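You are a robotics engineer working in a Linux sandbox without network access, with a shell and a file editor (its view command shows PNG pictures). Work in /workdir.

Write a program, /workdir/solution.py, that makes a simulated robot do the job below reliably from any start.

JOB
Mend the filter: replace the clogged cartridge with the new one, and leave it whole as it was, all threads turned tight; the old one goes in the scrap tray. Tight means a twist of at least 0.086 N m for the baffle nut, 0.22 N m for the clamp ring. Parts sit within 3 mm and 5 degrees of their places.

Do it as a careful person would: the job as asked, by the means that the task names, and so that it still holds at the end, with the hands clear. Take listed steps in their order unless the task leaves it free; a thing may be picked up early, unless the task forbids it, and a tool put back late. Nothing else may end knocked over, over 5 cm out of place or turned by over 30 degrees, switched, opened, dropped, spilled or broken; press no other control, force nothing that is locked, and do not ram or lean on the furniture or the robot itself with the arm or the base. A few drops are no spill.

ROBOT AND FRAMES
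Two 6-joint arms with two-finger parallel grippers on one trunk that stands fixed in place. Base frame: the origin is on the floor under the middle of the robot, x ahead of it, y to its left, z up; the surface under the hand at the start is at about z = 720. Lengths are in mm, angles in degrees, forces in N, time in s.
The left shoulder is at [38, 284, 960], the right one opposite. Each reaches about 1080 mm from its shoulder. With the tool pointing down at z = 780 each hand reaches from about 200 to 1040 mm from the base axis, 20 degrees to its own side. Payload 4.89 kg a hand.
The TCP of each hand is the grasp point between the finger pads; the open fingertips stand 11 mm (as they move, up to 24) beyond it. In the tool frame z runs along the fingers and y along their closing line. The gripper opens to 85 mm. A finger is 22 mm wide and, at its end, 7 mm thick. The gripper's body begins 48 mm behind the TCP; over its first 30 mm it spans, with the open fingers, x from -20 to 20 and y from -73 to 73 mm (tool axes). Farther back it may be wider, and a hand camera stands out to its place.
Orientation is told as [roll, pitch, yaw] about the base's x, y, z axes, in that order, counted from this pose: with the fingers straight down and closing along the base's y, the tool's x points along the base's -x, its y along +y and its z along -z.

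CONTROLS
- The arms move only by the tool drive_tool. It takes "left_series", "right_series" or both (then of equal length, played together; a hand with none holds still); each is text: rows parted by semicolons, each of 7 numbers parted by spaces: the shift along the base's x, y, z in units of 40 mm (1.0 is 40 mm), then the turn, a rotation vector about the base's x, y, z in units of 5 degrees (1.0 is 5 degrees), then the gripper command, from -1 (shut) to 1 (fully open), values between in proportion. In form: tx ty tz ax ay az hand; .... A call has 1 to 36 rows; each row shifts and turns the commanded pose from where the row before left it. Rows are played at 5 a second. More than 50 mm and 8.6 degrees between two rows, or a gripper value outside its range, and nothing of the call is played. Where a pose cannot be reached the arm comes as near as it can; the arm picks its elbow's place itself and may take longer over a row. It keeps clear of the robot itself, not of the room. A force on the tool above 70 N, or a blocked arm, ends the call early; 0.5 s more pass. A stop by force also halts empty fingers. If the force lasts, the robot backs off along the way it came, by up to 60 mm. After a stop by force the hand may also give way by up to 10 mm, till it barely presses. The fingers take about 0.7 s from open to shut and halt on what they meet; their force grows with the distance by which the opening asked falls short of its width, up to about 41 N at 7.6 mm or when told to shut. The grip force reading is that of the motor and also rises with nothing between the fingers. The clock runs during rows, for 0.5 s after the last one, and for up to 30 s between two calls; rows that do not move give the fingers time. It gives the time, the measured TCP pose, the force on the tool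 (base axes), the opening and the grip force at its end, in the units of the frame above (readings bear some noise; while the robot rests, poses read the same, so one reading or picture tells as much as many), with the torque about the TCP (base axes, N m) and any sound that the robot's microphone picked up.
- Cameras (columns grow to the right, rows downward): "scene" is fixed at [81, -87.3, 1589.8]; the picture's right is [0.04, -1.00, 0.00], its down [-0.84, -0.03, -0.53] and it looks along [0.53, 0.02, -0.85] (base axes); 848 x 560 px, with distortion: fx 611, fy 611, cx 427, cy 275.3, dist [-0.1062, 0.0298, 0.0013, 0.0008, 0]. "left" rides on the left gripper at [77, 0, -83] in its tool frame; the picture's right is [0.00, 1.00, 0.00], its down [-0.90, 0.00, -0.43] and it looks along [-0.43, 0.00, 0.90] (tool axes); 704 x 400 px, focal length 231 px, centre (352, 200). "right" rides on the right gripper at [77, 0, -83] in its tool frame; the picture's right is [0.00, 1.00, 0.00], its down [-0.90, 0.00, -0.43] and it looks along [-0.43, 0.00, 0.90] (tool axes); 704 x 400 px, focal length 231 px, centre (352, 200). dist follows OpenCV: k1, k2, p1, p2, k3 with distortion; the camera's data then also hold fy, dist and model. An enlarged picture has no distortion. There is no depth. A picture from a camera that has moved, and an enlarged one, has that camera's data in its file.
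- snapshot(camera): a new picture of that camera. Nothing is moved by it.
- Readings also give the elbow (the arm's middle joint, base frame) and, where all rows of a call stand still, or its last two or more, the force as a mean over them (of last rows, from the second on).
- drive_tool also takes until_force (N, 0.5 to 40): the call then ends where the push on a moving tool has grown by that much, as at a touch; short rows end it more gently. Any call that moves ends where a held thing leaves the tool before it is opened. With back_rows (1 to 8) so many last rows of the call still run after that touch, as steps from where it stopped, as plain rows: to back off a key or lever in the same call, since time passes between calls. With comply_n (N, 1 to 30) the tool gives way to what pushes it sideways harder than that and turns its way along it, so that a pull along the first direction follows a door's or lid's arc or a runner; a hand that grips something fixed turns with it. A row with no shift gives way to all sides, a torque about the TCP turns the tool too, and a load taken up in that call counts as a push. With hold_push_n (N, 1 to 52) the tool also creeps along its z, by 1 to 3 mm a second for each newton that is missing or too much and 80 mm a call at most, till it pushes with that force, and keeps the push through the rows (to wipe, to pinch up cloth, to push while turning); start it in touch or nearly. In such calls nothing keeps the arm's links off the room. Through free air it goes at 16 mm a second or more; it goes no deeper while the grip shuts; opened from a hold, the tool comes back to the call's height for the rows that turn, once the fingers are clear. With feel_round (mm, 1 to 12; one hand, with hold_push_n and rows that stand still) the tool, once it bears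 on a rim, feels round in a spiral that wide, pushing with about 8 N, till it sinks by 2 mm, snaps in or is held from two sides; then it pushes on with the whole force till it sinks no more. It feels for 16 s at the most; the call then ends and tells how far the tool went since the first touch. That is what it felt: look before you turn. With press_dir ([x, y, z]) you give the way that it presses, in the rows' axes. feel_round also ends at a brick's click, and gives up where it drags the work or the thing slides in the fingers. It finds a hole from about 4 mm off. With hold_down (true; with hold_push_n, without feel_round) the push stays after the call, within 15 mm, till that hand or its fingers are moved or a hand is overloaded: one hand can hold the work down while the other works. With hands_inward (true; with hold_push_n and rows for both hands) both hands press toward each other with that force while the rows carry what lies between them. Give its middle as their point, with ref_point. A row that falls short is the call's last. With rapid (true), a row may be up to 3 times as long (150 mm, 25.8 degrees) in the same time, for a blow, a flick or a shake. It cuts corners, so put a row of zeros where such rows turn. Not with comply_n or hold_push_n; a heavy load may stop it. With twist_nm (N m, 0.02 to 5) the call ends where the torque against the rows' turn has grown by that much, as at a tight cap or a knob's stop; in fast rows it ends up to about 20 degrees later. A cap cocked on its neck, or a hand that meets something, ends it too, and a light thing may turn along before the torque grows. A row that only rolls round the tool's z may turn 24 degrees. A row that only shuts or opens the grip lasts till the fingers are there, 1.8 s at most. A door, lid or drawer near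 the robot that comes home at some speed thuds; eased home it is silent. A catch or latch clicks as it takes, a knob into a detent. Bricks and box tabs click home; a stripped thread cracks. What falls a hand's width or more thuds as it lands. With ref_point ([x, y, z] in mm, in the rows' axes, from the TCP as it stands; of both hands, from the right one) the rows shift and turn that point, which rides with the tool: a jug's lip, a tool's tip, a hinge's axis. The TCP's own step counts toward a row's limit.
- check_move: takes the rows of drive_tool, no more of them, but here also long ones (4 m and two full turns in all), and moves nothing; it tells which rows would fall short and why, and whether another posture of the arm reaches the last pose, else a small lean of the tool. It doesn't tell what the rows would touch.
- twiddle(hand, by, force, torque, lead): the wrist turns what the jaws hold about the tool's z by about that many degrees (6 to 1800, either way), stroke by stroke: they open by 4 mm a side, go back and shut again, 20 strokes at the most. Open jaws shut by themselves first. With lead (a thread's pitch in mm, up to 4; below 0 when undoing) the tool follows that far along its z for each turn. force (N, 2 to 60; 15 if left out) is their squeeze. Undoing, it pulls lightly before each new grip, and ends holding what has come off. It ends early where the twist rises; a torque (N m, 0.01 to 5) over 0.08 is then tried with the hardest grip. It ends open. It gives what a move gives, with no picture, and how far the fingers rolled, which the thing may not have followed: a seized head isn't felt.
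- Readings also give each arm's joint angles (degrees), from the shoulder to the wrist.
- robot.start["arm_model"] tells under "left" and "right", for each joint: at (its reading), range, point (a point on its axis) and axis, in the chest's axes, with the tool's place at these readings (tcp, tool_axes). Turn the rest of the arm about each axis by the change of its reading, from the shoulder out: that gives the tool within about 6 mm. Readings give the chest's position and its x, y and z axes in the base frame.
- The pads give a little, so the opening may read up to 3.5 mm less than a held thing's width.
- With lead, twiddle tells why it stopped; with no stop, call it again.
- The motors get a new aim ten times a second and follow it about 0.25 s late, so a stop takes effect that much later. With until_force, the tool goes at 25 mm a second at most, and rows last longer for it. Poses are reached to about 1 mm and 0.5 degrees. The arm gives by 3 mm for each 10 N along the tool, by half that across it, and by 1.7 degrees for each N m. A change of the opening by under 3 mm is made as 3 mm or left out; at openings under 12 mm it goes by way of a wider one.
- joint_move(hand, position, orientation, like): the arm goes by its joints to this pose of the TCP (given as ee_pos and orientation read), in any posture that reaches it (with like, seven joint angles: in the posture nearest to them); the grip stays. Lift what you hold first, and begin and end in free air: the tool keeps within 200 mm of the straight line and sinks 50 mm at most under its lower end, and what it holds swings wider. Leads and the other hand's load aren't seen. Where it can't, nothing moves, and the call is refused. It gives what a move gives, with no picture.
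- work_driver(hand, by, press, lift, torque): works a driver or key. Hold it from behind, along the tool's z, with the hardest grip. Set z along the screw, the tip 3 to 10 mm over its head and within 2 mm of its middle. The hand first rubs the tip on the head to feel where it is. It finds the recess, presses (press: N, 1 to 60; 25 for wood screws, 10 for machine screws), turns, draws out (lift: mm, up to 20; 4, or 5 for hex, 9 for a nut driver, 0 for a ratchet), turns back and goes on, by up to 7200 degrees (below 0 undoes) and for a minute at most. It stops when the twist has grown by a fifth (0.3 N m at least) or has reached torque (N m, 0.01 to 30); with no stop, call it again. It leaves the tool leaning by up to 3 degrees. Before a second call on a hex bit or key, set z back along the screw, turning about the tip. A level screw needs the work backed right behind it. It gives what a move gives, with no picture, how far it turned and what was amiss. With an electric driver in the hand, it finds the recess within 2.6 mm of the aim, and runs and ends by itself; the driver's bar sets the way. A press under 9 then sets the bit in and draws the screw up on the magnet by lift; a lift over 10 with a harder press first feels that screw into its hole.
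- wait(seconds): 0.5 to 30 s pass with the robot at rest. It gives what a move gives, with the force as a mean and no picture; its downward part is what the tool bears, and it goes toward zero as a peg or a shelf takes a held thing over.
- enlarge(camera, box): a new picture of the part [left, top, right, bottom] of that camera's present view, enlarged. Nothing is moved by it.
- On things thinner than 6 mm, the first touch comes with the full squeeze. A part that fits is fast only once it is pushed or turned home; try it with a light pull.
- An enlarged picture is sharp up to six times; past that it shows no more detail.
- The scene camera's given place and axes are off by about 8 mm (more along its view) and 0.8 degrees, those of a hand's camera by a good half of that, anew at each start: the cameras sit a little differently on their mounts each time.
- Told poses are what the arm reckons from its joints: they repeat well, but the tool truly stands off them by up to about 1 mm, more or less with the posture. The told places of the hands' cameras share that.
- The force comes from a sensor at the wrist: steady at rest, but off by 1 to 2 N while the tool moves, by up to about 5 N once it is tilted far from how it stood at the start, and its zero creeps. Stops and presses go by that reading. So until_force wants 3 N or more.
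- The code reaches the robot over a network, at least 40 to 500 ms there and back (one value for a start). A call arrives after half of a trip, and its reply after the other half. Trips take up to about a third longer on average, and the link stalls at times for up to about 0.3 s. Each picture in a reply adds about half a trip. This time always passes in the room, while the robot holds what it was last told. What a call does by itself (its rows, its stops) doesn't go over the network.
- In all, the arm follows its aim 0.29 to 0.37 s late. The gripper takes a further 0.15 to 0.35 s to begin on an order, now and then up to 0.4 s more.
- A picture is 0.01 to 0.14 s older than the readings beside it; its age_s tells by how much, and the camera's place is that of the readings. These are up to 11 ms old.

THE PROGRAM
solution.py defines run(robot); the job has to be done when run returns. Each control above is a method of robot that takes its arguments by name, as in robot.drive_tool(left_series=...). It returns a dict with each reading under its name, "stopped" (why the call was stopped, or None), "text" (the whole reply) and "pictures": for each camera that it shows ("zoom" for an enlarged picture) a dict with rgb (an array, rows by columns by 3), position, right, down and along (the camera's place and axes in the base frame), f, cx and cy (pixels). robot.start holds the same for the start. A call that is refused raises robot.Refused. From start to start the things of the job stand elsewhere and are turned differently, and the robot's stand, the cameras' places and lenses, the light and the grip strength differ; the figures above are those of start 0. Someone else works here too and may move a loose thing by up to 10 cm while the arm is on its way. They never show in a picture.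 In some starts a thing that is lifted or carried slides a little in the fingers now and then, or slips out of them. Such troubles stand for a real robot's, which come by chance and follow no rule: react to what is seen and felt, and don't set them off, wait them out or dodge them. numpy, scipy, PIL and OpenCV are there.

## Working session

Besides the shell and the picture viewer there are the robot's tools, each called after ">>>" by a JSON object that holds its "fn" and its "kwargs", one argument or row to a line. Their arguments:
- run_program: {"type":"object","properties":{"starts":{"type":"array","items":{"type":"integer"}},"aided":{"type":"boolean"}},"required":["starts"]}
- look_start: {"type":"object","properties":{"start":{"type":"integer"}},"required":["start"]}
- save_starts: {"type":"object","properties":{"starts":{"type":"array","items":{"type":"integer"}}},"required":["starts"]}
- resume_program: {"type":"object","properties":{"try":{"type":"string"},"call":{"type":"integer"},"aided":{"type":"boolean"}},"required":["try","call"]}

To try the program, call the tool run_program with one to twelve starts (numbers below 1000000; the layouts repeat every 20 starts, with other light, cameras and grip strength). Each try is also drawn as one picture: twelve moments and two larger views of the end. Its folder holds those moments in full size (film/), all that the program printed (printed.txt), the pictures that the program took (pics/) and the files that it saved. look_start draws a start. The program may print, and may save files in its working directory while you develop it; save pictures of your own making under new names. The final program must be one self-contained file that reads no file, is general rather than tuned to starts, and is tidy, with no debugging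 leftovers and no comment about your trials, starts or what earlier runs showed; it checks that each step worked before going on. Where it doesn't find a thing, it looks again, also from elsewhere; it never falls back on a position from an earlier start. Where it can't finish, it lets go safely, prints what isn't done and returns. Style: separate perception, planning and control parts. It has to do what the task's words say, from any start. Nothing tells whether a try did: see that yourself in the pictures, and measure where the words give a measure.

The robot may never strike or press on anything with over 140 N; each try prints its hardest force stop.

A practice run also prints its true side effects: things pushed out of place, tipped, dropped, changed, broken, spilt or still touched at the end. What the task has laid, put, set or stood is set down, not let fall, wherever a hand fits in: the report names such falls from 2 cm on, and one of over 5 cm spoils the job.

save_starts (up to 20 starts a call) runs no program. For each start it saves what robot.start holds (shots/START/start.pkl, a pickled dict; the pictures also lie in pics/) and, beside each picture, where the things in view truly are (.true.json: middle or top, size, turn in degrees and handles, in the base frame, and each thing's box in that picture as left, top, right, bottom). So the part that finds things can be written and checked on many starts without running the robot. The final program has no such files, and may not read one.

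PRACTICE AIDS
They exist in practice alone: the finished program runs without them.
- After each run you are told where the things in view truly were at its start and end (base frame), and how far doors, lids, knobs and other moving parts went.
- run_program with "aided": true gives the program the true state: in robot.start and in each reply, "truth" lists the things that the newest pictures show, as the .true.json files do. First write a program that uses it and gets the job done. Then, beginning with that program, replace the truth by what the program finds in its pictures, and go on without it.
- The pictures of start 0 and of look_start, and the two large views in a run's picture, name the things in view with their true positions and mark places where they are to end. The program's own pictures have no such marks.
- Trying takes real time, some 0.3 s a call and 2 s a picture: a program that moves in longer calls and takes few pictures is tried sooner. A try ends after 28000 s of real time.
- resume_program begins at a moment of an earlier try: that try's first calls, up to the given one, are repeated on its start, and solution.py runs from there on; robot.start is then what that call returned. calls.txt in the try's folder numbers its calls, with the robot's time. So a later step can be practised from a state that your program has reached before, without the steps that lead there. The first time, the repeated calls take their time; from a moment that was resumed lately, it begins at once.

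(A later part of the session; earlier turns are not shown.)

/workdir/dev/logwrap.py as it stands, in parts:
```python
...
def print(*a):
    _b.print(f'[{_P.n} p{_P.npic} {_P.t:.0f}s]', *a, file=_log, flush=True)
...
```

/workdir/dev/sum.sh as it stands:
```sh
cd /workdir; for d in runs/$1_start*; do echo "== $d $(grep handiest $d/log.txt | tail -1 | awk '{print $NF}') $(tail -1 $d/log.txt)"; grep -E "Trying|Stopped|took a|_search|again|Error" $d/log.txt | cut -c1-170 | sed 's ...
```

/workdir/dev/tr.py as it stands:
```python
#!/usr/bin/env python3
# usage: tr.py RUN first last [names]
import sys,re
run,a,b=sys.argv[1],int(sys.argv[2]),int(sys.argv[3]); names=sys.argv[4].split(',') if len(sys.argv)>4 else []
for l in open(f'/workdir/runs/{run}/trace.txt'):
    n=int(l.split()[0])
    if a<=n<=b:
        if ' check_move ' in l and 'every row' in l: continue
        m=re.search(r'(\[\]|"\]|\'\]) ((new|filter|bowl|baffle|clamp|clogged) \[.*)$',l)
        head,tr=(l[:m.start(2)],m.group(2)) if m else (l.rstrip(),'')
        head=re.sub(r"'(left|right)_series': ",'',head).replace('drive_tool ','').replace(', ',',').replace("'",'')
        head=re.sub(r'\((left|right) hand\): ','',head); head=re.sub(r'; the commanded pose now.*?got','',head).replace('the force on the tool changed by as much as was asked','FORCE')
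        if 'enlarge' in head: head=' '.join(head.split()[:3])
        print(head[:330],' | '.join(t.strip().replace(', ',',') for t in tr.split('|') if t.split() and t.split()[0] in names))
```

>>> {"fn": "run_program", "kwargs": {
  "starts": [100,101,102,103,104,105,106,107,108,109,110,65],
  "aided": true
}}

```text
start 100: the program ran to its end; ended at 1054 s after 522 calls; force stops 0; side effects: none; picture: runs/028_start100/film.png
truly, at the start (base frame, mm): new cartridge middle [434.0, -23.0, 736.0], turned -64.0 degrees; filter bowl middle [583.0, -89.0, 804.0], turned -135.0 degrees; bowl guard middle [583.0, -89.0, 802.0], turned -135.0 degrees; clamp ring middle [583.0, -89.0, 766.0], turned -135.0 degrees; clogged cartridge middle [583.0, -89.0, 787.0], turned -135.0 degrees; scrap tray top [707.0, -7.0, 724.0], turned -135.0 degrees; panel switch middle [727.0, 213.0, 733.0], turned -140.0 degrees; dimmer knob middle [747.0, 104.0, 728.0], turned -135.0 degrees; driver box middle [796.0, 279.0, 735.0], turned -131.0 degrees; air filter leaflet middle [868.0, -243.0, 853.0], turned -122.0 degrees; opal cover middle [818.0, 207.0, 727.0], turned -132.0 degrees; scrap tray middle [707.0, -7.0, 732.0], turned -135.0 degrees; opal cover middle [859.0, 166.0, 727.0], turned -137.0 degrees; dimmer module middle [808.0, 37.0, 740.0], turned -129.0 degrees; light bar middle [900.0, 125.0, 731.0], turned -137.0 degrees
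truly, at the end (base frame, mm): new cartridge middle [584.0, -88.0, 787.0], turned -64.0 degrees; filter bowl middle [584.0, -88.0, 804.0], turned -136.0 degrees; bowl guard middle [583.0, -88.0, 802.0], turned -136.0 degrees; clamp ring middle [583.0, -89.0, 766.0], turned 88.0 degrees; clogged cartridge middle [707.0, -8.0, 740.0], turned -135.0 degrees; scrap tray top [707.0, -7.0, 724.0], turned -135.0 degrees; scrap tray middle [707.0, -7.0, 732.0], turned -135.0 degrees; dimmer knob middle [747.0, 104.0, 728.0], turned -135.0 degrees; dimmer module middle [808.0, 37.0, 740.0], turned -129.0 degrees; air filter leaflet middle [868.0, -243.0, 853.0], turned -122.0 degrees

start 101: the program ran to its end; ended at 1067 s after 508 calls; force stops 0; side effects: none; picture: runs/028_start101/film.png
truly, at the start (base frame, mm): new cartridge middle [468.0, 34.0, 736.0], turned 109.0 degrees; filter bowl middle [583.0, -89.0, 804.0], turned -135.0 degrees; bowl guard middle [583.0, -89.0, 802.0], turned -135.0 degrees; clamp ring middle [583.0, -89.0, 766.0], turned -135.0 degrees; clogged cartridge middle [583.0, -89.0, 787.0], turned -135.0 degrees; scrap tray top [707.0, -7.0, 724.0], turned -135.0 degrees; panel switch middle [727.0, 213.0, 733.0], turned -140.0 degrees; dimmer knob middle [747.0, 104.0, 728.0], turned -135.0 degrees; air filter leaflet middle [911.0, -180.0, 853.0], turned -141.0 degrees; scrap tray middle [707.0, -7.0, 732.0], turned -135.0 degrees; driver box middle [796.0, 279.0, 735.0], turned -131.0 degrees; opal cover middle [818.0, 207.0, 727.0], turned -132.0 degrees; dimmer module middle [808.0, 37.0, 740.0], turned -129.0 degrees; opal cover middle [859.0, 166.0, 727.0], turned -137.0 degrees
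truly, at the end (base frame, mm): new cartridge middle [583.0, -89.0, 787.0], turned 108.0 degrees; filter bowl middle [584.0, -89.0, 804.0], turned -135.0 degrees; bowl guard middle [584.0, -89.0, 802.0], turned -135.0 degrees; clamp ring middle [583.0, -89.0, 766.0], turned -152.0 degrees; clogged cartridge middle [707.0, -7.0, 740.0], turned -135.0 degrees; scrap tray top [707.0, -7.0, 724.0], turned -135.0 degrees; scrap tray middle [707.0, -7.0, 732.0], turned -135.0 degrees; dimmer knob middle [747.0, 104.0, 728.0], turned -135.0 degrees; dimmer module middle [808.0, 37.0, 740.0], turned -129.0 degrees

start 102: the program ran to its end; ended at 964 s after 540 calls; force stops 0; side effects: none; picture: runs/028_start102/film.png
truly, at the start (base frame, mm): new cartridge middle [818.0, -86.0, 736.0], turned 50.0 degrees; filter bowl middle [725.0, 0.0, 804.0], turned -90.0 degrees; bowl guard middle [725.0, 0.0, 802.0], turned -90.0 degrees; clamp ring middle [725.0, 0.0, 766.0], turned -90.0 degrees; clogged cartridge middle [725.0, 0.0, 787.0], turned -90.0 degrees; scrap tray top [755.0, 145.0, 724.0], turned -90.0 degrees; panel switch middle [613.0, 315.0, 733.0], turned -95.0 degrees; driver box middle [615.0, 410.0, 735.0], turned -86.0 degrees; opal cover middle [682.0, 375.0, 727.0], turned -87.0 degrees; dimmer knob middle [705.0, 252.0, 728.0], turned -90.0 degrees; opal cover middle [740.0, 375.0, 727.0], turned -92.0 degrees; dimmer module middle [795.0, 248.0, 740.0], turned -84.0 degrees; light bar middle [798.0, 375.0, 731.0], turned -92.0 degrees
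truly, at the end (base frame, mm): new cartridge middle [725.0, 0.0, 787.0], turned 53.0 degrees; filter bowl middle [725.0, 0.0, 804.0], turned -90.0 degrees; bowl guard middle [725.0, 0.0, 802.0], turned -90.0 degrees; clamp ring middle [725.0, 0.0, 766.0], turned -106.0 degrees; clogged cartridge middle [734.0, 145.0, 740.0], turned -90.0 degrees; scrap tray top [755.0, 145.0, 724.0], turned -90.0 degrees; scrap tray middle [755.0, 145.0, 732.0], turned -90.0 degrees; dimmer knob middle [705.0, 252.0, 728.0], turned -90.0 degrees; dimmer module middle [795.0, 248.0, 740.0], turned -84.0 degrees; panel switch middle [613.0, 315.0, 733.0], turned -95.0 degrees

start 103: the program ran to its end; ended at 1445 s after 830 calls; force stops 0; side effects: none; picture: runs/028_start103/film.png
truly, at the start (base frame, mm): new cartridge middle [689.0, -159.0, 736.0], turned -70.0 degrees; filter bowl middle [583.0, -18.0, 804.0], turned -135.0 degrees; bowl guard middle [583.0, -18.0, 802.0], turned -135.0 degrees; clamp ring middle [583.0, -18.0, 766.0], turned -135.0 degrees; clogged cartridge middle [583.0, -18.0, 787.0], turned -135.0 degrees; scrap tray top [707.0, 63.0, 724.0], turned -135.0 degrees; panel switch middle [727.0, 284.0, 733.0], turned -140.0 degrees; dimmer knob middle [747.0, 174.0, 728.0], turned -135.0 degrees; driver box middle [796.0, 350.0, 735.0], turned -131.0 degrees; air filter leaflet middle [870.0, -184.0, 853.0], turned -131.0 degrees; opal cover middle [818.0, 278.0, 727.0], turned -132.0 degrees; scrap tray middle [707.0, 63.0, 732.0], turned -135.0 degrees; opal cover middle [859.0, 237.0, 727.0], turned -137.0 degrees; dimmer module middle [808.0, 108.0, 740.0], turned -129.0 degrees; light bar middle [900.0, 196.0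, 731.0], turned -137.0 degrees
truly, at the end (base frame, mm): new cartridge middle [583.0, -18.0, 787.0], turned -70.0 degrees; filter bowl middle [583.0, -17.0, 804.0], turned -133.0 degrees; bowl guard middle [583.0, -17.0, 802.0], turned -130.0 degrees; baffle nut middle [583.0, -18.0, 812.0], turned 27.0 degrees; clamp ring middle [583.0, -18.0, 770.0], turned -65.0 degrees; clogged cartridge middle [707.0, 63.0, 740.0], turned -135.0 degrees; scrap tray top [707.0, 64.0, 724.0], turned -135.0 degrees; scrap tray middle [707.0, 64.0, 732.0], turned -135.0 degrees; dimmer knob middle [747.0, 174.0, 728.0], turned -135.0 degrees; dimmer module middle [808.0, 108.0, 740.0], turned -129.0 degrees

start 104: the program ran to its end; ended at 1698 s after 900 calls; force stops 0; side effects: none; picture: runs/028_start104/film.png
truly, at the start (base frame, mm): new cartridge middle [624.0, -96.0, 736.0], turned 156.0 degrees; filter bowl middle [583.0, -18.0, 804.0], turned -135.0 degrees; bowl guard middle [583.0, -18.0, 802.0], turned -135.0 degrees; baffle nut middle [583.0, -18.0, 812.0], turned -135.0 degrees; clamp ring middle [583.0, -18.0, 766.0], turned -135.0 degrees; clogged cartridge middle [583.0, -18.0, 787.0], turned -135.0 degrees; scrap tray top [707.0, 64.0, 724.0], turned -135.0 degrees; panel switch middle [727.0, 284.0, 733.0], turned -140.0 degrees; dimmer knob middle [747.0, 175.0, 728.0], turned -135.0 degrees; scrap tray middle [707.0, 64.0, 732.0], turned -135.0 degrees; air filter leaflet middle [818.0, -175.0, 853.0], turned -123.0 degrees; dimmer module middle [808.0, 108.0, 740.0], turned -129.0 degrees; opal cover middle [818.0, 278.0, 727.0], turned -132.0 degrees; driver box middle [795.0, 350.0, 735.0], turned -131.0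 degrees; opal cover middle [859.0, 237.0, 727.0], turned -137.0 degrees; light bar middle [900.0, 196.0, 731.0], turned -137.0 degrees
truly, at the end (base frame, mm): new cartridge middle [583.0, -18.0, 787.0], turned 157.0 degrees; filter bowl middle [583.0, -17.0, 804.0], turned -135.0 degrees; bowl guard middle [583.0, -18.0, 802.0], turned -136.0 degrees; baffle nut middle [583.0, -18.0, 812.0], turned 30.0 degrees; clamp ring middle [583.0, -18.0, 770.0], turned 14.0 degrees; clogged cartridge middle [706.0, 63.0, 740.0], turned -135.0 degrees; scrap tray top [707.0, 64.0, 724.0], turned -135.0 degrees; scrap tray middle [707.0, 64.0, 732.0], turned -135.0 degrees; air filter leaflet middle [818.0, -175.0, 853.0], turned -123.0 degrees; dimmer knob middle [747.0, 175.0, 728.0], turned -135.0 degrees; dimmer module middle [808.0, 108.0, 740.0], turned -129.0 degrees

start 105: the program ran to its end; ended at 1012 s after 522 calls; force stops 0; side effects: none; picture: runs/028_start105/film.png
truly, at the start (base frame, mm): new cartridge middle [643.0, -69.0, 736.0], turned -68.0 degrees; filter bowl middle [583.0, -18.0, 804.0], turned -135.0 degrees; bowl guard middle [583.0, -18.0, 802.0], turned -135.0 degrees; clamp ring middle [583.0, -18.0, 766.0], turned -135.0 degrees; clogged cartridge middle [583.0, -18.0, 787.0], turned -135.0 degrees; scrap tray top [707.0, 63.0, 724.0], turned -135.0 degrees; panel switch middle [727.0, 284.0, 733.0], turned -140.0 degrees; dimmer knob middle [747.0, 174.0, 728.0], turned -135.0 degrees; scrap tray middle [707.0, 63.0, 732.0], turned -135.0 degrees
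truly, at the end (base frame, mm): new cartridge middle [583.0, -18.0, 787.0], turned -69.0 degrees; filter bowl middle [584.0, -18.0, 804.0], turned -135.0 degrees; bowl guard middle [584.0, -18.0, 802.0], turned -135.0 degrees; clamp ring middle [583.0, -18.0, 766.0], turned -36.0 degrees; clogged cartridge middle [707.0, 63.0, 740.0], turned -135.0 degrees; scrap tray top [707.0, 63.0, 724.0], turned -135.0 degrees; scrap tray middle [707.0, 63.0, 732.0], turned -135.0 degrees; dimmer knob middle [747.0, 174.0, 728.0], turned -135.0 degrees; dimmer module middle [808.0, 108.0, 740.0], turned -129.0 degrees

start 106: the program ran to its end; ended at 1002 s after 553 calls; force stops 0; side effects: none; picture: runs/028_start106/film.png
truly, at the start (base frame, mm): new cartridge middle [682.0, -102.0, 736.0], turned -112.0 degrees; filter bowl middle [625.0, 0.0, 804.0], turned -90.0 degrees; bowl guard middle [625.0, 0.0, 802.0], turned -90.0 degrees; clamp ring middle [625.0, 0.0, 766.0], turned -90.0 degrees; clogged cartridge middle [625.0, 0.0, 787.0], turned -90.0 degrees; scrap tray top [655.0, 145.0, 724.0], turned -90.0 degrees; panel switch middle [513.0, 315.0, 733.0], turned -95.0 degrees; dimmer knob middle [605.0, 252.0, 728.0], turned -90.0 degrees; scrap tray middle [655.0, 145.0, 732.0], turned -90.0 degrees; dimmer module middle [695.0, 248.0, 740.0], turned -84.0 degrees; opal cover middle [582.0, 375.0, 727.0], turned -87.0 degrees; driver box middle [515.0, 410.0, 735.0], turned -86.0 degrees; opal cover middle [640.0, 375.0, 727.0], turned -92.0 degrees; light bar middle [698.0, 375.0, 731.0], turned -92.0 degrees; light bar middle [750.0, 375.0, 731.0], turned -88.0 degrees; air filter leaflet middle [851.0, 69.0, 853.0], turned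 -91.0 degrees
truly, at the end (base frame, mm): new cartridge middle [625.0, 0.0, 787.0], turned -111.0 degrees; filter bowl middle [626.0, 0.0, 804.0], turned -90.0 degrees; bowl guard middle [625.0, 0.0, 802.0], turned -88.0 degrees; clamp ring middle [625.0, 0.0, 766.0], turned 18.0 degrees; clogged cartridge middle [654.0, 145.0, 740.0], turned -95.0 degrees; scrap tray top [655.0, 145.0, 724.0], turned -90.0 degrees; scrap tray middle [655.0, 145.0, 732.0], turned -90.0 degrees; air filter leaflet middle [851.0, 69.0, 853.0], turned -91.0 degrees; dimmer knob middle [605.0, 252.0, 728.0], turned -90.0 degrees; dimmer module middle [695.0, 248.0, 740.0], turned -84.0 degrees; panel switch middle [513.0, 315.0, 733.0], turned -95.0 degrees

start 107: the program ran to its end; ended at 921 s after 500 calls; force stops 0; side effects: none; picture: runs/028_start107/film.png
truly, at the start (base frame, mm): new cartridge middle [576.0, 10.0, 736.0], turned 21.0 degrees; filter bowl middle [583.0, -88.0, 804.0], turned -135.0 degrees; bowl guard middle [583.0, -88.0, 802.0], turned -135.0 degrees; baffle nut middle [583.0, -88.0, 812.0], turned -135.0 degrees; clamp ring middle [583.0, -88.0, 766.0], turned -135.0 degrees; clogged cartridge middle [583.0, -88.0, 787.0], turned -135.0 degrees; scrap tray top [707.0, -7.0, 724.0], turned -135.0 degrees; panel switch middle [727.0, 214.0, 733.0], turned -140.0 degrees; dimmer knob middle [747.0, 104.0, 728.0], turned -135.0 degrees; scrap tray middle [707.0, -7.0, 732.0], turned -135.0 degrees; air filter leaflet middle [873.0, -207.0, 853.0], turned -131.0 degrees
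truly, at the end (base frame, mm): new cartridge middle [583.0, -89.0, 787.0], turned 21.0 degrees; filter bowl middle [584.0, -88.0, 804.0], turned -135.0 degrees; bowl guard middle [584.0, -88.0, 802.0], turned -135.0 degrees; baffle nut middle [583.0, -88.0, 812.0], turned 20.0 degrees; clamp ring middle [583.0, -88.0, 766.0], turned -152.0 degrees; clogged cartridge middle [707.0, -7.0, 740.0], turned -135.0 degrees; scrap tray top [707.0, -7.0, 724.0], turned -135.0 degrees; scrap tray middle [707.0, -7.0, 732.0], turned -135.0 degrees; dimmer knob middle [747.0, 104.0, 728.0], turned -135.0 degrees; dimmer module middle [808.0, 37.0, 740.0], turned -129.0 degrees; air filter leaflet middle [873.0, -207.0, 853.0], turned -131.0 degrees

start 108: the program ran to its end; ended at 942 s after 532 calls; force stops 0; side effects: none; picture: runs/028_start108/film.png
truly, at the start (base frame, mm): new cartridge middle [596.0, -112.0, 736.0], turned 165.0 degrees; filter bowl middle [583.0, -18.0, 804.0], turned -135.0 degrees; bowl guard middle [583.0, -18.0, 802.0], turned -135.0 degrees; baffle nut middle [583.0, -18.0, 812.0], turned -135.0 degrees; clamp ring middle [583.0, -18.0, 766.0], turned -135.0 degrees; clogged cartridge middle [583.0, -18.0, 787.0], turned -135.0 degrees; scrap tray top [707.0, 63.0, 724.0], turned -135.0 degrees; panel switch middle [727.0, 284.0, 733.0], turned -140.0 degrees; driver box middle [796.0, 350.0, 735.0], turned -131.0 degrees; opal cover middle [818.0, 278.0, 727.0], turned -132.0 degrees; dimmer knob middle [747.0, 174.0, 728.0], turned -135.0 degrees; opal cover middle [859.0, 237.0, 727.0], turned -137.0 degrees; light bar middle [900.0, 196.0, 731.0], turned -137.0 degrees; dimmer module middle [808.0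, 108.0, 740.0], turned -129.0 degrees; scrap tray middle [707.0, 63.0, 732.0], turned -135.0 degrees; light bar middle [937.0, 159.0, 731.0], turned -133.0 degrees
truly, at the end (base frame, mm): new cartridge middle [583.0, -18.0, 787.0], turned 165.0 degrees; filter bowl middle [583.0, -18.0, 804.0], turned -136.0 degrees; bowl guard middle [584.0, -18.0, 802.0], turned -135.0 degrees; baffle nut middle [583.0, -18.0, 812.0], turned 1.0 degrees; clamp ring middle [583.0, -18.0, 766.0], turned -152.0 degrees; clogged cartridge middle [706.0, 63.0, 740.0], turned -135.0 degrees; scrap tray top [707.0, 63.0, 724.0], turned -135.0 degrees; scrap tray middle [707.0, 63.0, 732.0], turned -135.0 degrees; dimmer knob middle [747.0, 174.0, 728.0], turned -135.0 degrees; dimmer module middle [808.0, 108.0, 740.0], turned -129.0 degrees

start 109: the program ran to its end; ended at 1069 s after 620 calls; force stops 0; side effects: none; picture: runs/028_start109/film.png
truly, at the start (base frame, mm): new cartridge middle [681.0, -26.0, 736.0], turned 16.0 degrees; filter bowl middle [583.0, -18.0, 804.0], turned -135.0 degrees; bowl guard middle [583.0, -18.0, 802.0], turned -135.0 degrees; baffle nut middle [583.0, -18.0, 812.0], turned -135.0 degrees; clamp ring middle [583.0, -18.0, 766.0], turned -135.0 degrees; clogged cartridge middle [583.0, -18.0, 787.0], turned -135.0 degrees; scrap tray top [707.0, 63.0, 724.0], turned -135.0 degrees; air filter leaflet middle [788.0, -118.0, 853.0], turned -137.0 degrees; panel switch middle [727.0, 284.0, 733.0], turned -140.0 degrees; dimmer knob middle [747.0, 174.0, 728.0], turned -135.0 degrees; driver box middle [796.0, 350.0, 735.0], turned -131.0 degrees; opal cover middle [818.0, 278.0, 727.0], turned -132.0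 degrees; scrap tray middle [707.0, 63.0, 732.0], turned -135.0 degrees; dimmer module middle [808.0, 108.0, 740.0], turned -129.0 degrees
truly, at the end (base frame, mm): new cartridge middle [583.0, -18.0, 787.0], turned 15.0 degrees; filter bowl middle [583.0, -18.0, 804.0], turned -136.0 degrees; bowl guard middle [583.0, -18.0, 802.0], turned -135.0 degrees; baffle nut middle [583.0, -18.0, 812.0], turned 26.0 degrees; clamp ring middle [583.0, -18.0, 766.0], turned -30.0 degrees; clogged cartridge middle [705.0, 63.0, 740.0], turned -135.0 degrees; scrap tray top [707.0, 63.0, 724.0], turned -135.0 degrees; air filter leaflet middle [788.0, -118.0, 853.0], turned -137.0 degrees; scrap tray middle [707.0, 63.0, 732.0], turned -135.0 degrees; dimmer knob middle [747.0, 174.0, 728.0], turned -135.0 degrees; dimmer module middle [808.0, 108.0, 740.0], turned -129.0 degrees

start 110: the program ran to its end; ended at 1071 s after 551 calls; force stops 0; side effects: none; picture: runs/028_start110/film.png
truly, at the start (base frame, mm): new cartridge middle [639.0, -129.0, 736.0], turned -155.0 degrees; filter bowl middle [625.0, 0.0, 804.0], turned -90.0 degrees; bowl guard middle [625.0, 0.0, 802.0], turned -90.0 degrees; baffle nut middle [625.0, 0.0, 812.0], turned -90.0 degrees; clamp ring middle [625.0, 0.0, 766.0], turned -90.0 degrees; clogged cartridge middle [625.0, 0.0, 787.0], turned -90.0 degrees; scrap tray top [655.0, 145.0, 724.0], turned -90.0 degrees; dimmer knob middle [605.0, 252.0, 728.0], turned -90.0 degrees; panel switch middle [513.0, 315.0, 733.0], turned -95.0 degrees; scrap tray middle [655.0, 145.0, 732.0], turned -90.0 degrees; dimmer module middle [695.0, 248.0, 740.0], turned -84.0 degrees; opal cover middle [582.0, 375.0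, 727.0], turned -87.0 degrees; driver box middle [515.0, 410.0, 735.0], turned -86.0 degrees; opal cover middle [640.0, 375.0, 727.0], turned -92.0 degrees
truly, at the end (base frame, mm): new cartridge middle [625.0, 0.0, 787.0], turned -156.0 degrees; filter bowl middle [626.0, 0.0, 804.0], turned -91.0 degrees; bowl guard middle [625.0, 1.0, 802.0], turned -90.0 degrees; baffle nut middle [625.0, 0.0, 812.0], turned 70.0 degrees; clamp ring middle [625.0, 0.0, 766.0], turned -105.0 degrees; clogged cartridge middle [655.0, 145.0, 740.0], turned -91.0 degrees; scrap tray top [655.0, 145.0, 724.0], turned -90.0 degrees; scrap tray middle [655.0, 145.0, 732.0], turned -90.0 degrees; dimmer knob middle [605.0, 252.0, 728.0], turned -90.0 degrees; air filter leaflet middle [876.0, 41.0, 853.0], turned -89.0 degrees; dimmer module middle [695.0, 248.0, 740.0], turned -84.0 degrees; panel switch middle [513.0, 315.0, 733.0], turned -95.0 degrees

start 65: the program ran to its end; ended at 1081 s after 512 calls; force stops 0; side effects: none; picture: runs/028_start65/film.png
truly, at the start (base frame, mm): new cartridge middle [643.0, -69.0, 736.0], turned -68.0 degrees; filter bowl middle [583.0, -18.0, 804.0], turned -135.0 degrees; bowl guard middle [583.0, -18.0, 802.0], turned -135.0 degrees; clamp ring middle [583.0, -18.0, 766.0], turned -135.0 degrees; clogged cartridge middle [583.0, -18.0, 787.0], turned -135.0 degrees; scrap tray top [707.0, 63.0, 724.0], turned -135.0 degrees; panel switch middle [727.0, 284.0, 733.0], turned -140.0 degrees; dimmer knob middle [747.0, 174.0, 728.0], turned -135.0 degrees; driver box middle [796.0, 350.0, 735.0], turned -131.0 degrees; air filter leaflet middle [933.0, -137.0, 853.0], turned -136.0 degrees; opal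 cover middle [818.0, 278.0, 727.0], turned -132.0 degrees; scrap tray middle [707.0, 63.0, 732.0], turned -135.0 degrees; dimmer module middle [808.0, 108.0, 740.0], turned -129.0 degrees; opal cover middle [859.0, 237.0, 727.0], turned -137.0 degrees
truly, at the end (base frame, mm): new cartridge middle [584.0, -18.0, 787.0], turned -69.0 degrees; filter bowl middle [584.0, -18.0, 804.0], turned -135.0 degrees; bowl guard middle [584.0, -18.0, 802.0], turned -135.0 degrees; clamp ring middle [583.0, -18.0, 766.0], turned -154.0 degrees; clogged cartridge middle [708.0, 63.0, 740.0], turned -135.0 degrees; scrap tray top [707.0, 63.0, 724.0], turned -135.0 degrees; scrap tray middle [707.0, 63.0, 732.0], turned -135.0 degrees; dimmer knob middle [747.0, 174.0, 728.0], turned -135.0 degrees; dimmer module middle [808.0, 108.0, 740.0], turned -129.0 degrees
```

```bash
cd /workdir && sh dev/sum.sh 028 6 | cut -c1-130; for s in 103 104; do echo; grep -v "\[\] \[\]" runs/028_start$s/log.txt | awk '/bring  bowl guard SEAT/{f=1} f' | cut -c1-140 | head -24; done
```

```text
== runs/028_start100 right [522 p57 1054s] cpu 53
[390 p43 797s] baffle nut 0.17 N m.
[514 p55 1043s] clamp ring 0.44 N m.
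== runs/028_start101 right [508 p57 1067s] cpu 50
[370 p43 786s] baffle nut 0.20 N m.
[500 p55 1055s] clamp ring 0.54 N m.
== runs/028_start102 right [540 p66 964s] cpu 71
[255 p34 446s] Trying again: the new cartridge is no longer where it was
[267 p37 459s] > _search  new cartridge 
[404 p51 733s] baffle nut 0.17 N m.
[532 p64 956s] clamp ring 0.59 N m.
== runs/028_start103 right [830 p108 1445s] cpu 87
[365 p42 694s] baffle nut 0.17 N m.
[825 p108 1438s] Stopped: the clamp ring is not tight. Not done: tighten the clamp ring; see that the clogged cartridge is still i
== runs/028_start104 left [900 p110 1698s] cpu 89
[375 p44 733s] baffle nut 0.19 N m.
[895 p110 1690s] Stopped: the clamp ring is not tight. Not done: tighten the clamp ring; see that the clogged cartridge is still i
== runs/028_start105 left [522 p63 1012s] cpu 74
[278 p39 507s] Trying again: the baffle nut is no longer where it was
[290 p42 522s] > _search  baffle nut 
[387 p49 764s] baffle nut 0.22 N m.
[514 p61 1002s] clamp ring 0.66 N m.
== runs/028_start106 left [553 p61 1002s] cpu 63
[136 p18 226s] Trying again: stopped in row 7 (left hand): the held thing left the tool; the commanded pose is now the measured on
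[415 p47 756s] baffle nut 0.16 N m.
[545 p59 993s] clamp ring 0.46 N m.
== runs/028_start107 right [500 p57 921s] cpu 54
[361 p42 677s] baffle nut 0.16 N m.
[492 p55 912s] clamp ring 0.46 N m.
== runs/028_start108 left [532 p64 942s] cpu 73
[290 p40 474s] Trying again: the baffle nut is no longer where it was
[302 p43 488s] > _search  baffle nut 
[393 p50 707s] baffle nut 0.17 N m.
[524 p62 933s] clamp ring 0.51 N m.
== runs/028_start109 left [620 p62 1069s] cpu 63
[380 p43 720s] baffle nut 0.19 N m.
[506 p56 938s] clamp ring 0.02 N m.
[536 p57 972s] clamp ring 0.01 N m.
[566 p58 1006s] clamp ring 0.04 N m.
[596 p59 1039s] clamp ring 0.17 N m.
[612 p60 1060s] clamp ring 0.54 N m.
== runs/028_start110 left [551 p67 1071s] cpu 83
[283 p39 511s] Trying again: the baffle nut is no longer where it was
[295 p42 527s] > _search  baffle nut 
[386 p49 765s] baffle nut 0.16 N m.
[543 p65 1061s] clamp ring 0.54 N m.
== runs/028_start65 left [512 p59 1080s] cpu 56
[382 p44 808s] baffle nut 0.20 N m.
[504 p57 1069s] clamp ring 0.59 N m.

[389 p47 726s] > bring  bowl guard SEAT
[392 p48 729s]    find glance bowl guard [([503.0, 71.7, 755.3], 0.2, 0.91, 0.99)] []
[392 p48 729s] > _pick  bowl guard 
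[395 p49 734s]    find glance bowl guard [([502.9, 71.5, 755.3], 0.2, 0.9, 0.99)] [0.5, 0.49]
[397 p50 737s]    find glance bowl guard [([503.2, 71.6, 755.4], 0.1, 0.86, 0.99)] []
[399 p50 741s] > _put  SEAT
[402 p51 745s]    find fits bowl guard [([583.7, -17.7, 905.2], 0.3, 0.79, 1.0)] [0.79, 0.79]
[402 p51 745s]    check_grasp  -> [-0.27  0.13 54.8 ] -0.2557313699238351
[415 p52 762s]    find glance bowl guard [([583.0, -17.6, 802.1], 0.3, 0.91, 0.92)] [0.91]
[418 p53 765s]    find ring_rise clamp ring [([583.8, -17.9, 791.6], 0.8, 0.59, 0.99)] [0.47]
[418 p53 765s]    ring_rise  -> 3.728304948929349 
[418 p53 765s] > _run_down  clamp ring 
[429 p54 786s]    find ring_rise clamp ring [([583.8, -17.6, 790.9], 0.5, 0.58, 0.99)] []
[429 p54 786s]    ring_rise  -> 3.094770999420689 
[432 p55 788s]    find ring_rise clamp ring [([583.9, -17.6, 791.0], 0.5, 0.6, 0.99)] [0.46]
[432 p55 788s]    ring_rise  -> 3.1265024632631366 
[432 p55 788s] > _unscrew  clamp ring 
[444 p56 811s]    find ring_rise clamp ring [([583.8, -17.7, 791.6], 0.1, 0.6, 0.99)] [0.45]
[444 p56 811s]    ring_rise  -> 3.781850368248115 
[447 p57 813s]    find ring_rise clamp ring [([583.7, -17.7, 791.6], 0.5, 0.59, 0.99)] []
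[447 p57 813s]    ring_rise  -> 3.7354941195116 
[447 p57 813s] > _run_down  clamp ring 
[458 p58 834s]    find ring_rise clamp ring [([584.0, -17.6, 791.2], 1.1, 0.63, 0.99)] [0.44]
[458 p58 834s]    ring_rise  -> 3.33025918928206 

[398 p49 767s] > bring  bowl guard SEAT
[401 p50 770s]    find glance bowl guard [([494.0, 62.5, 755.3], 0.2, 0.9, 0.99)] []
[401 p50 770s] > _pick  bowl guard 
[404 p51 776s]    find glance bowl guard [([494.0, 62.4, 755.2], 0.2, 0.89, 0.99)] [0.44]
[406 p52 779s]    find glance bowl guard [([494.4, 62.7, 755.2], 0.2, 0.87, 0.99)] []
[408 p52 783s] > _put  SEAT
[411 p53 787s]    find fits bowl guard [([583.3, -17.4, 905.4], 0.4, 0.82, 1.0)] [0.82, 0.82]
[411 p53 787s]    check_grasp  -> [ 0.28 -0.46 55.26] -0.3755800401558916
[421 p54 802s]    find glance bowl guard [([583.9, -17.7, 802.1], 0.4, 0.89, 0.99)] [0.89]
[424 p55 806s]    find ring_rise clamp ring [([584.2, -17.5, 791.7], 0.7, 0.61, 0.99)] [0.47]
[424 p55 806s]    ring_rise  -> 3.951909975984222 
[424 p55 806s] > _run_down  clamp ring 
[435 p56 828s]    find ring_rise clamp ring [([584.2, -17.7, 791.3], 0.9, 0.63, 0.99)] [0.42]
[435 p56 828s]    ring_rise  -> 3.564724663442803 
[438 p57 830s]    find ring_rise clamp ring [([584.2, -17.7, 791.2], 0.9, 0.64, 0.99)] [0.45]
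[438 p57 830s]    ring_rise  -> 3.41511642851151 
[438 p57 830s] > _unscrew  clamp ring 
[450 p58 853s]    find ring_rise clamp ring [([584.3, -17.6, 791.6], 0.9, 0.61, 0.99)] [0.49]
[450 p58 853s]    ring_rise  -> 3.800382706879418 
[453 p59 855s]    find ring_rise clamp ring [([584.2, -17.6, 791.6], 0.8, 0.6, 0.99)] [0.5]
[453 p59 855s]    ring_rise  -> 3.8092396190065756 
[453 p59 855s] > _run_down  clamp ring 
[472 p60 896s]    find ring_rise clamp ring [([584.2, -17.7, 790.7], 0.8, 0.62, 0.99)] [0.54]
[472 p60 896s]    ring_rise  -> 2.883228939759988 
```

```bash
cd /workdir && python3 dev/tr.py 028_start103 419 460 clamp | cut -c1-300 | grep -v enlarge; echo; python3 dev/tr.py 028_start104 428 433 clamp | cut -c1-300;  python3 dev/tr.py 028_start104 457 470 clamp | cut -c1-300
```

```text
420 768.6 {10} [[560.3,-58.8,828.4],[-0.4,-45.0,60.4],[1.7,3.0,-0.4],[-0.28,0.2,-0.01],72.4,0.0] []  clamp [583,-18,770] y-134 t0
421 772.0 {13,until_force: 8} [[581.2,-21.4,784.8],[0.4,-45.1,59.8],[1.6,2.2,0.4],[-0.26,0.21,0.04],72.4,0.0] []  clamp [583,-18,770] y-134 t0
422 774.2 {1} [[581.2,-21.6,785.0],[0.2,-45.1,59.9],[2.2,2.3,-0.1],[-0.24,0.23,0.07],57.6,44.8] []  clamp [583,-18,770] y-134 t0
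423 775.5 {4,until_force: 3.5} [[581.2,-21.6,785.0],[0.3,-45.1,59.9],[2.1,2.7,0.3],[-0.25,0.23,0.05],57.6,44.6] ["stopped in row 3 FORCE"]  clamp [583,-18,770] y-134 t0
424 780.0 {20,twist_nm: 0.3} [[580.0,-15.0,785.0],[0.1,-45.2,-43.2],[-2.6,2.8,-0.6],[-0.15,-0.21,0.03],57.6,44.5] [stopped in row 18 the torque grew by the amount asked; the commanded pose is now the measured one]  clamp [583,-18,770] y123 t0
425 781.3 {1} [[580.0,-15.0,785.0],[0.1,-45.2,-43.2],[-2.0,1.2,-0.5],[-0.17,-0.2,0.05],72.7,0.0] []  clamp [583,-18,770] y123 t0
426 783.1 {5} [[549.0,13.7,826.9],[0.1,-45.2,-43.2],[-1.9,1.4,-0.7],[-0.2,-0.22,0.04],72.7,0.0] []  clamp [583,-18,770] y123 t0
428 785.9 {8} [[536.5,-18.0,823.6],[-0.2,-45.0,0.3],[-0.6,2.4,-0.2],[-0.29,-0.04,-0.23],72.7,0.2] []  clamp [583,-18,770] y123 t0
431 788.0 {3} [[536.4,-17.9,823.6],[-0.2,-45.0,0.3],[-0.5,2.3,-0.1],[-0.29,-0.03,-0.23],72.7,0.0] []  clamp [583,-18,770] y123 t0
434 791.7 {10} [[559.3,21.8,826.3],[0.4,-45.0,-60.4],[-1.8,0.7,-0.1],[-0.09,-0.17,0.12],72.7,0.1] []  clamp [583,-18,770] y123 t0
435 794.8 {12,until_force: 8} [[580.9,-14.2,784.4],[0.3,-45.0,-60.4],[-2.2,1.2,0.0],[-0.14,-0.2,0.15],72.7,0.0] []  clamp [583,-18,770] y123 t0
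436 797.0 {1} [[581.0,-14.0,784.5],[0.4,-45.0,-60.4],[-2.5,1.2,0.0],[-0.1,-0.21,0.18],58.3,45.1] []  clamp [583,-18,770] y123 t0
437 801.6 {19} [[581.7,-21.1,788.0],[-0.3,-45.1,60.5],[1.9,2.8,-1.4],[-0.18,0.17,0.01],58.3,44.8] []  clamp [584,-17,773] y-116 t1
438 802.6 {1,until_force: 8} [[581.5,-21.1,793.3],[-0.3,-45.1,60.4],[1.9,2.3,-0.5],[-0.21,0.21,0.04],58.3,44.1] []  clamp [584,-17,778] y-116 t1
439 804.5 {6,until_force: 4} [[581.2,-21.3,785.0],[0.1,-45.1,60.1],[2.0,2.7,0.0],[-0.3,0.24,0.04],58.3,44.0] ["stopped in row 6 FORCE"]  clamp [583,-18,770] y-116 t0
440 805.9 {1} [[581.2,-21.3,785.0],[0.0,-45.1,60.1],[2.0,2.5,-0.1],[-0.26,0.24,0.05],74.3,0.0] []  clamp [583,-18,770] y-116 t0
441 807.6 {5} [[560.2,-58.1,827.9],[0.0,-45.1,60.1],[2.2,3.1,-1.0],[-0.25,0.22,0.03],74.3,0.1] []  clamp [583,-18,770] y-116 t0
443 810.8 {10} [[537.3,-17.9,823.4],[-0.3,-44.8,0.1],[-0.7,1.8,0.2],[-0.24,0.0,-0.18],74.3,0.1] []  clamp [583,-18,770] y-116 t0
446 812.9 {3} [[537.3,-17.8,823.4],[-0.3,-44.7,0.1],[-0.7,1.8,0.2],[-0.24,0.0,-0.18],74.3,0.1] []  clamp [583,-18,770] y-116 t0
449 816.5 {10} [[559.8,-58.3,828.0],[-0.2,-45.1,60.3],[1.4,2.6,-0.4],[-0.24,0.17,-0.01],71.3,0.1] []  clamp [583,-18,770] y-116 t0
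450 819.9 {13,until_force: 8} [[580.7,-21.8,784.5],[-0.1,-45.0,60.2],[1.9,2.5,0.3],[-0.29,0.24,0.04],71.3,0.0] []  clamp [583,-18,770] y-116 t0
451 822.1 {1} [[580.8,-22.1,784.7],[0.0,-44.9,60.1],[1.1,-0.8,-0.2],[-0.23,0.18,0.04],58.3,44.5] []  clamp [583,-18,770] y-116 t0
452 823.3 {4,until_force: 3.5} [[580.8,-22.1,784.7],[0.0,-44.9,60.1],[1.6,1.9,-0.1],[-0.21,0.17,0.03],58.3,44.3] ["stopped in row 3 FORCE"]  clamp [583,-18,770] y-116 t0
453 828.2 {24,twist_nm: 0.3} [[579.2,-15.1,784.5],[-0.2,-45.4,-36.0],[-1.9,0.6,-0.1],[-0.14,-0.15,0.05],58.3,44.5] [stopped in row 20 the torque grew by the amount asked; the commanded pose is now the measured one]  clamp [583,-18,770] y148 t0
454 829.6 {1} [[579.2,-15.1,784.6],[-0.2,-45.4,-35.9],[-2.0,0.7,-0.2],[-0.11,-0.19,0.07],72.4,0.0] []  clamp [583,-18,770] y148 t0
455 831.3 {5} [[544.6,10.5,826.4],[-0.2,-45.4,-35.9],[-1.8,1.0,-0.9],[-0.16,-0.21,0.04],72.4,0.1] []  clamp [583,-18,770] y148 t0
457 833.8 {7} [[536.6,-18.1,823.1],[0.4,-44.9,-0.1],[-0.9,2.2,0.1],[-0.26,-0.03,-0.21],72.4,0.0] []  clamp [583,-18,770] y148 t0
460 836.2 {3} [[536.6,-18.1,823.1],[0.4,-44.9,-0.2],[-0.6,2.0,0.0],[-0.24,0.0,-0.19],72.4,0.0] []  clamp [583,-18,770] y148 t0

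428 814.6 {1} [[581.9,-20.4,785.6],[0.1,-45.2,59.7],[0.5,0.6,-0.8],[0.01,-0.02,-0.03],57.8,39.6] []  clamp [583,-18,770] y-134 t0
429 815.8 {4,until_force: 3.5} [[581.9,-20.4,785.6],[0.1,-45.2,59.7],[0.4,0.9,0.1],[0.0,0.0,-0.02],57.8,39.9] ["stopped in row 3 FORCE"]  clamp [583,-18,770] y-134 t0
430 821.3 {20,twist_nm: 0.3} [[581.7,-14.8,784.8],[-0.2,-45.0,-59.4],[-3.3,1.4,0.1],[0.03,-0.3,0.24],57.8,39.2] [stopped in row 20 the torque grew by the amount asked; the commanded pose is now the measured one]  clamp [583,-18,770] y107 t0
431 822.8 {1} [[581.7,-14.8,784.8],[-0.2,-45.0,-59.4],[-2.8,0.6,0.1],[0.0,-0.32,0.23],73.0,0.1] []  clamp [583,-18,770] y107 t0
432 824.6 {5} [[560.2,21.1,827.0],[-0.2,-45.0,-59.4],[-2.2,1.3,1.0],[0.01,-0.21,0.14],73.0,0.0] []  clamp [583,-18,770] y107 t0
457 864.5 {1} [[581.6,-20.6,785.9],[0.0,-45.0,60.1],[0.2,0.1,-0.2],[0.03,0.02,-0.01],57.8,39.4] []  clamp [583,-18,770] y-132 t0
458 865.8 {4,until_force: 3.5} [[581.6,-20.7,785.9],[0.1,-45.0,60.0],[0.2,0.3,0.7],[0.04,0.03,0.01],57.8,39.3] ["stopped in row 3 FORCE"]  clamp [583,-18,770] y-132 t0
459 871.4 {24,twist_nm: 0.3} [[581.7,-14.5,785.1],[-0.1,-45.0,-60.0],[-3.6,0.0,0.9],[0.08,-0.18,0.19],57.8,39.7] []  clamp [583,-18,770] y108 t0
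460 872.9 {1} [[582.9,-13.7,786.1],[-0.1,-45.0,-60.1],[-2.2,0.9,0.2],[-0.02,-0.28,0.18],73.0,0.0] []  clamp [583,-18,770] y108 t0
461 876.1 {12,rapid: True} [[582.1,-20.7,784.7],[-0.1,-45.2,59.7],[0.2,0.4,-0.8],[0.04,0.0,-0.03],72.6,0.1] []  clamp [583,-18,770] y108 t0
462 877.2 {1} [[582.1,-20.8,784.7],[-0.1,-45.1,60.1],[0.3,0.3,-1.1],[0.08,-0.01,-0.01],73.0,0.0] []  clamp [583,-18,770] y108 t0
463 878.2 {1} [[581.7,-21.8,784.9],[-0.1,-45.1,60.1],[0.6,0.7,-1.1],[0.04,0.01,-0.02],73.0,0.2] []  clamp [583,-18,770] y108 t0
464 879.3 {1} [[581.1,-20.7,785.1],[-0.1,-45.1,60.1],[1.0,0.6,-0.9],[0.02,0.07,0.02],72.6,0.1] []  clamp [583,-18,770] y108 t0
465 881.6 {1} [[581.2,-21.1,785.1],[-0.1,-45.1,60.1],[0.9,0.4,-1.0],[0.04,0.06,0.02],58.5,40.2] []  clamp [583,-18,770] y108 t0
466 882.9 {4,until_force: 3.5} [[581.2,-21.1,785.1],[-0.1,-45.1,60.1],[1.0,0.5,0.0],[0.01,0.06,0.01],58.5,39.7] ["stopped in row 3 FORCE"]  clamp [583,-18,770] y108 t0
467 889.1 {24,twist_nm: 0.3} [[581.4,-14.2,784.6],[0.4,-45.0,-60.0],[-2.2,0.7,1.2],[0.16,-0.2,0.12],58.5,39.7] [stopped in row 24 the torque grew by the amount asked; the commanded pose is now the measured one]  clamp [583,-18,769] y-12 t0
468 890.5 {1} [[581.4,-14.2,784.6],[0.4,-45.0,-60.0],[-2.1,0.7,0.4],[0.05,-0.25,0.17],72.6,0.0] []  clamp [583,-18,769] y-12 t0
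469 892.3 {5} [[559.4,22.1,826.5],[0.4,-45.0,-60.0],[-1.7,0.9,0.4],[0.02,-0.21,0.12],72.6,0.0] []  clamp [583,-18,769] y-12 t0
```

```bash
cd /workdir && cat > dev/t_stops.py <<'E'
import glob,re,numpy as np,sys
def rows(d):
    out=[]
    for l in open(d+'/trace.txt'):
        m=re.search(r"drive_tool (\{.*?\}) (\[\[.*?\], [\d.-]+, [\d.-]+\])",l)
        if m: out.append((int(l.split()[0]),eval(m[1]),eval(m[2]),'amount asked' in l,l))
    return out
if __name__=='__main__':
  for d in sorted(glob.glob(f'/workdir/runs/{sys.argv[1]}_start*')):
    R=rows(d); s=''
    for a,b in zip(R,R[1:]):
        if a[3]: s+=f" {'ring' if a[2][1][1]<-30 else 'nut'} {a[2][3][2]-b[2][3][2]:.2f}"
    free=[r[2] for r in R if r[2][5]<1]
    sw=lambda f:(np.ptp([x[3][2] for x in f]) if f else 0)
    print(d[-12:],f"swing ring {sw([x for x in free if abs(x[1][1]+45)<2]):.2f} nut {sw([x for x in free if abs(x[1][1])<2 and abs(x[1][0])<2 and 30<x[4]<40]):.2f}",s[:70])
E
python3 dev/t_stops.py "02[2368]"
```

```text
/022_start20 swing ring 0.29 nut 0.00 
/022_start22 swing ring 0.42 nut 0.05  nut -0.08 ring -0.39
/022_start29 swing ring 0.14 nut 0.00 
/023_start20 swing ring 0.34 nut 0.06  nut -0.01 nut -0.02 nut 0.00 nut -0.01 nut -0.11 ring -0.19
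/023_start21 swing ring 0.38 nut 0.04  nut -0.04 ring -0.08
/023_start23 swing ring 0.34 nut 0.03  nut -0.05 ring -0.21
/023_start25 swing ring 0.24 nut 0.03  nut -0.06 ring -0.57
/023_start27 swing ring 0.32 nut 0.05  nut -0.08 ring -0.37
/023_start28 swing ring 0.29 nut 0.04  nut -0.06 ring -0.33
/023_start29 swing ring 0.21 nut 0.05  nut -0.09 ring -0.32
/023_start30 swing ring 0.35 nut 0.06  nut -0.08 ring -0.05 ring -0.28
/023_start32 swing ring 0.34 nut 0.05  nut -0.07 ring -0.32
/023_start34 swing ring 0.27 nut 0.04 
/023_start35 swing ring 0.37 nut 0.08  nut -0.04 ring -0.60
/023_start37 swing ring 0.19 nut 0.04  nut -0.05 ring -0.46
/026_start60 swing ring 0.20 nut 0.06  nut -0.09 ring -0.34
/026_start61 swing ring 0.13 nut 0.04  nut -0.07 ring 0.05
/026_start62 swing ring 0.08 nut 0.05 
/026_start63 swing ring 0.18 nut 0.00 
/026_start65 swing ring 0.16 nut 0.00 
/026_start67 swing ring 0.37 nut 0.04 
/026_start68 swing ring 0.34 nut 0.05 
/026_start70 swing ring 0.61 nut 0.04 
/026_start71 swing ring 0.24 nut 0.04  nut -0.09 ring -0.41
/026_start74 swing ring 0.13 nut 0.05  nut -0.08 ring -0.32
/026_start77 swing ring 0.28 nut 0.00 
/026_start78 swing ring 0.19 nut 0.03 
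028_start100 swing ring 0.34 nut 0.06  nut -0.08 ring -0.05
028_start101 swing ring 0.33 nut 0.06  nut -0.11 ring -0.36
028_start102 swing ring 0.24 nut 0.04  nut -0.07 ring 0.02
028_start103 swing ring 0.58 nut 0.04  nut -0.09 ring -0.02 ring -0.02 ring -0.03 ring 0.00 ring -0.02 ring 
028_start104 swing ring 0.48 nut 0.05  nut -0.06 ring 0.01 ring -0.05 ring -0.02 ring 0.00 ring -0.01 ring -
028_start105 swing ring 0.36 nut 0.07  nut -0.09 ring -0.38
028_start106 swing ring 0.22 nut 0.04  nut -0.08 ring -0.46
028_start107 swing ring 0.36 nut 0.06  nut -0.09 ring -0.33
028_start108 swing ring 0.26 nut 0.05  nut -0.07 ring -0.36
028_start109 swing ring 0.49 nut 0.04  nut -0.06 ring -0.06
028_start110 swing ring 0.16 nut 0.05  nut -0.06 ring 0.05 ring 0.05
/028_start65 swing ring 0.27 nut 0.05  nut -0.07 ring -0.34
```

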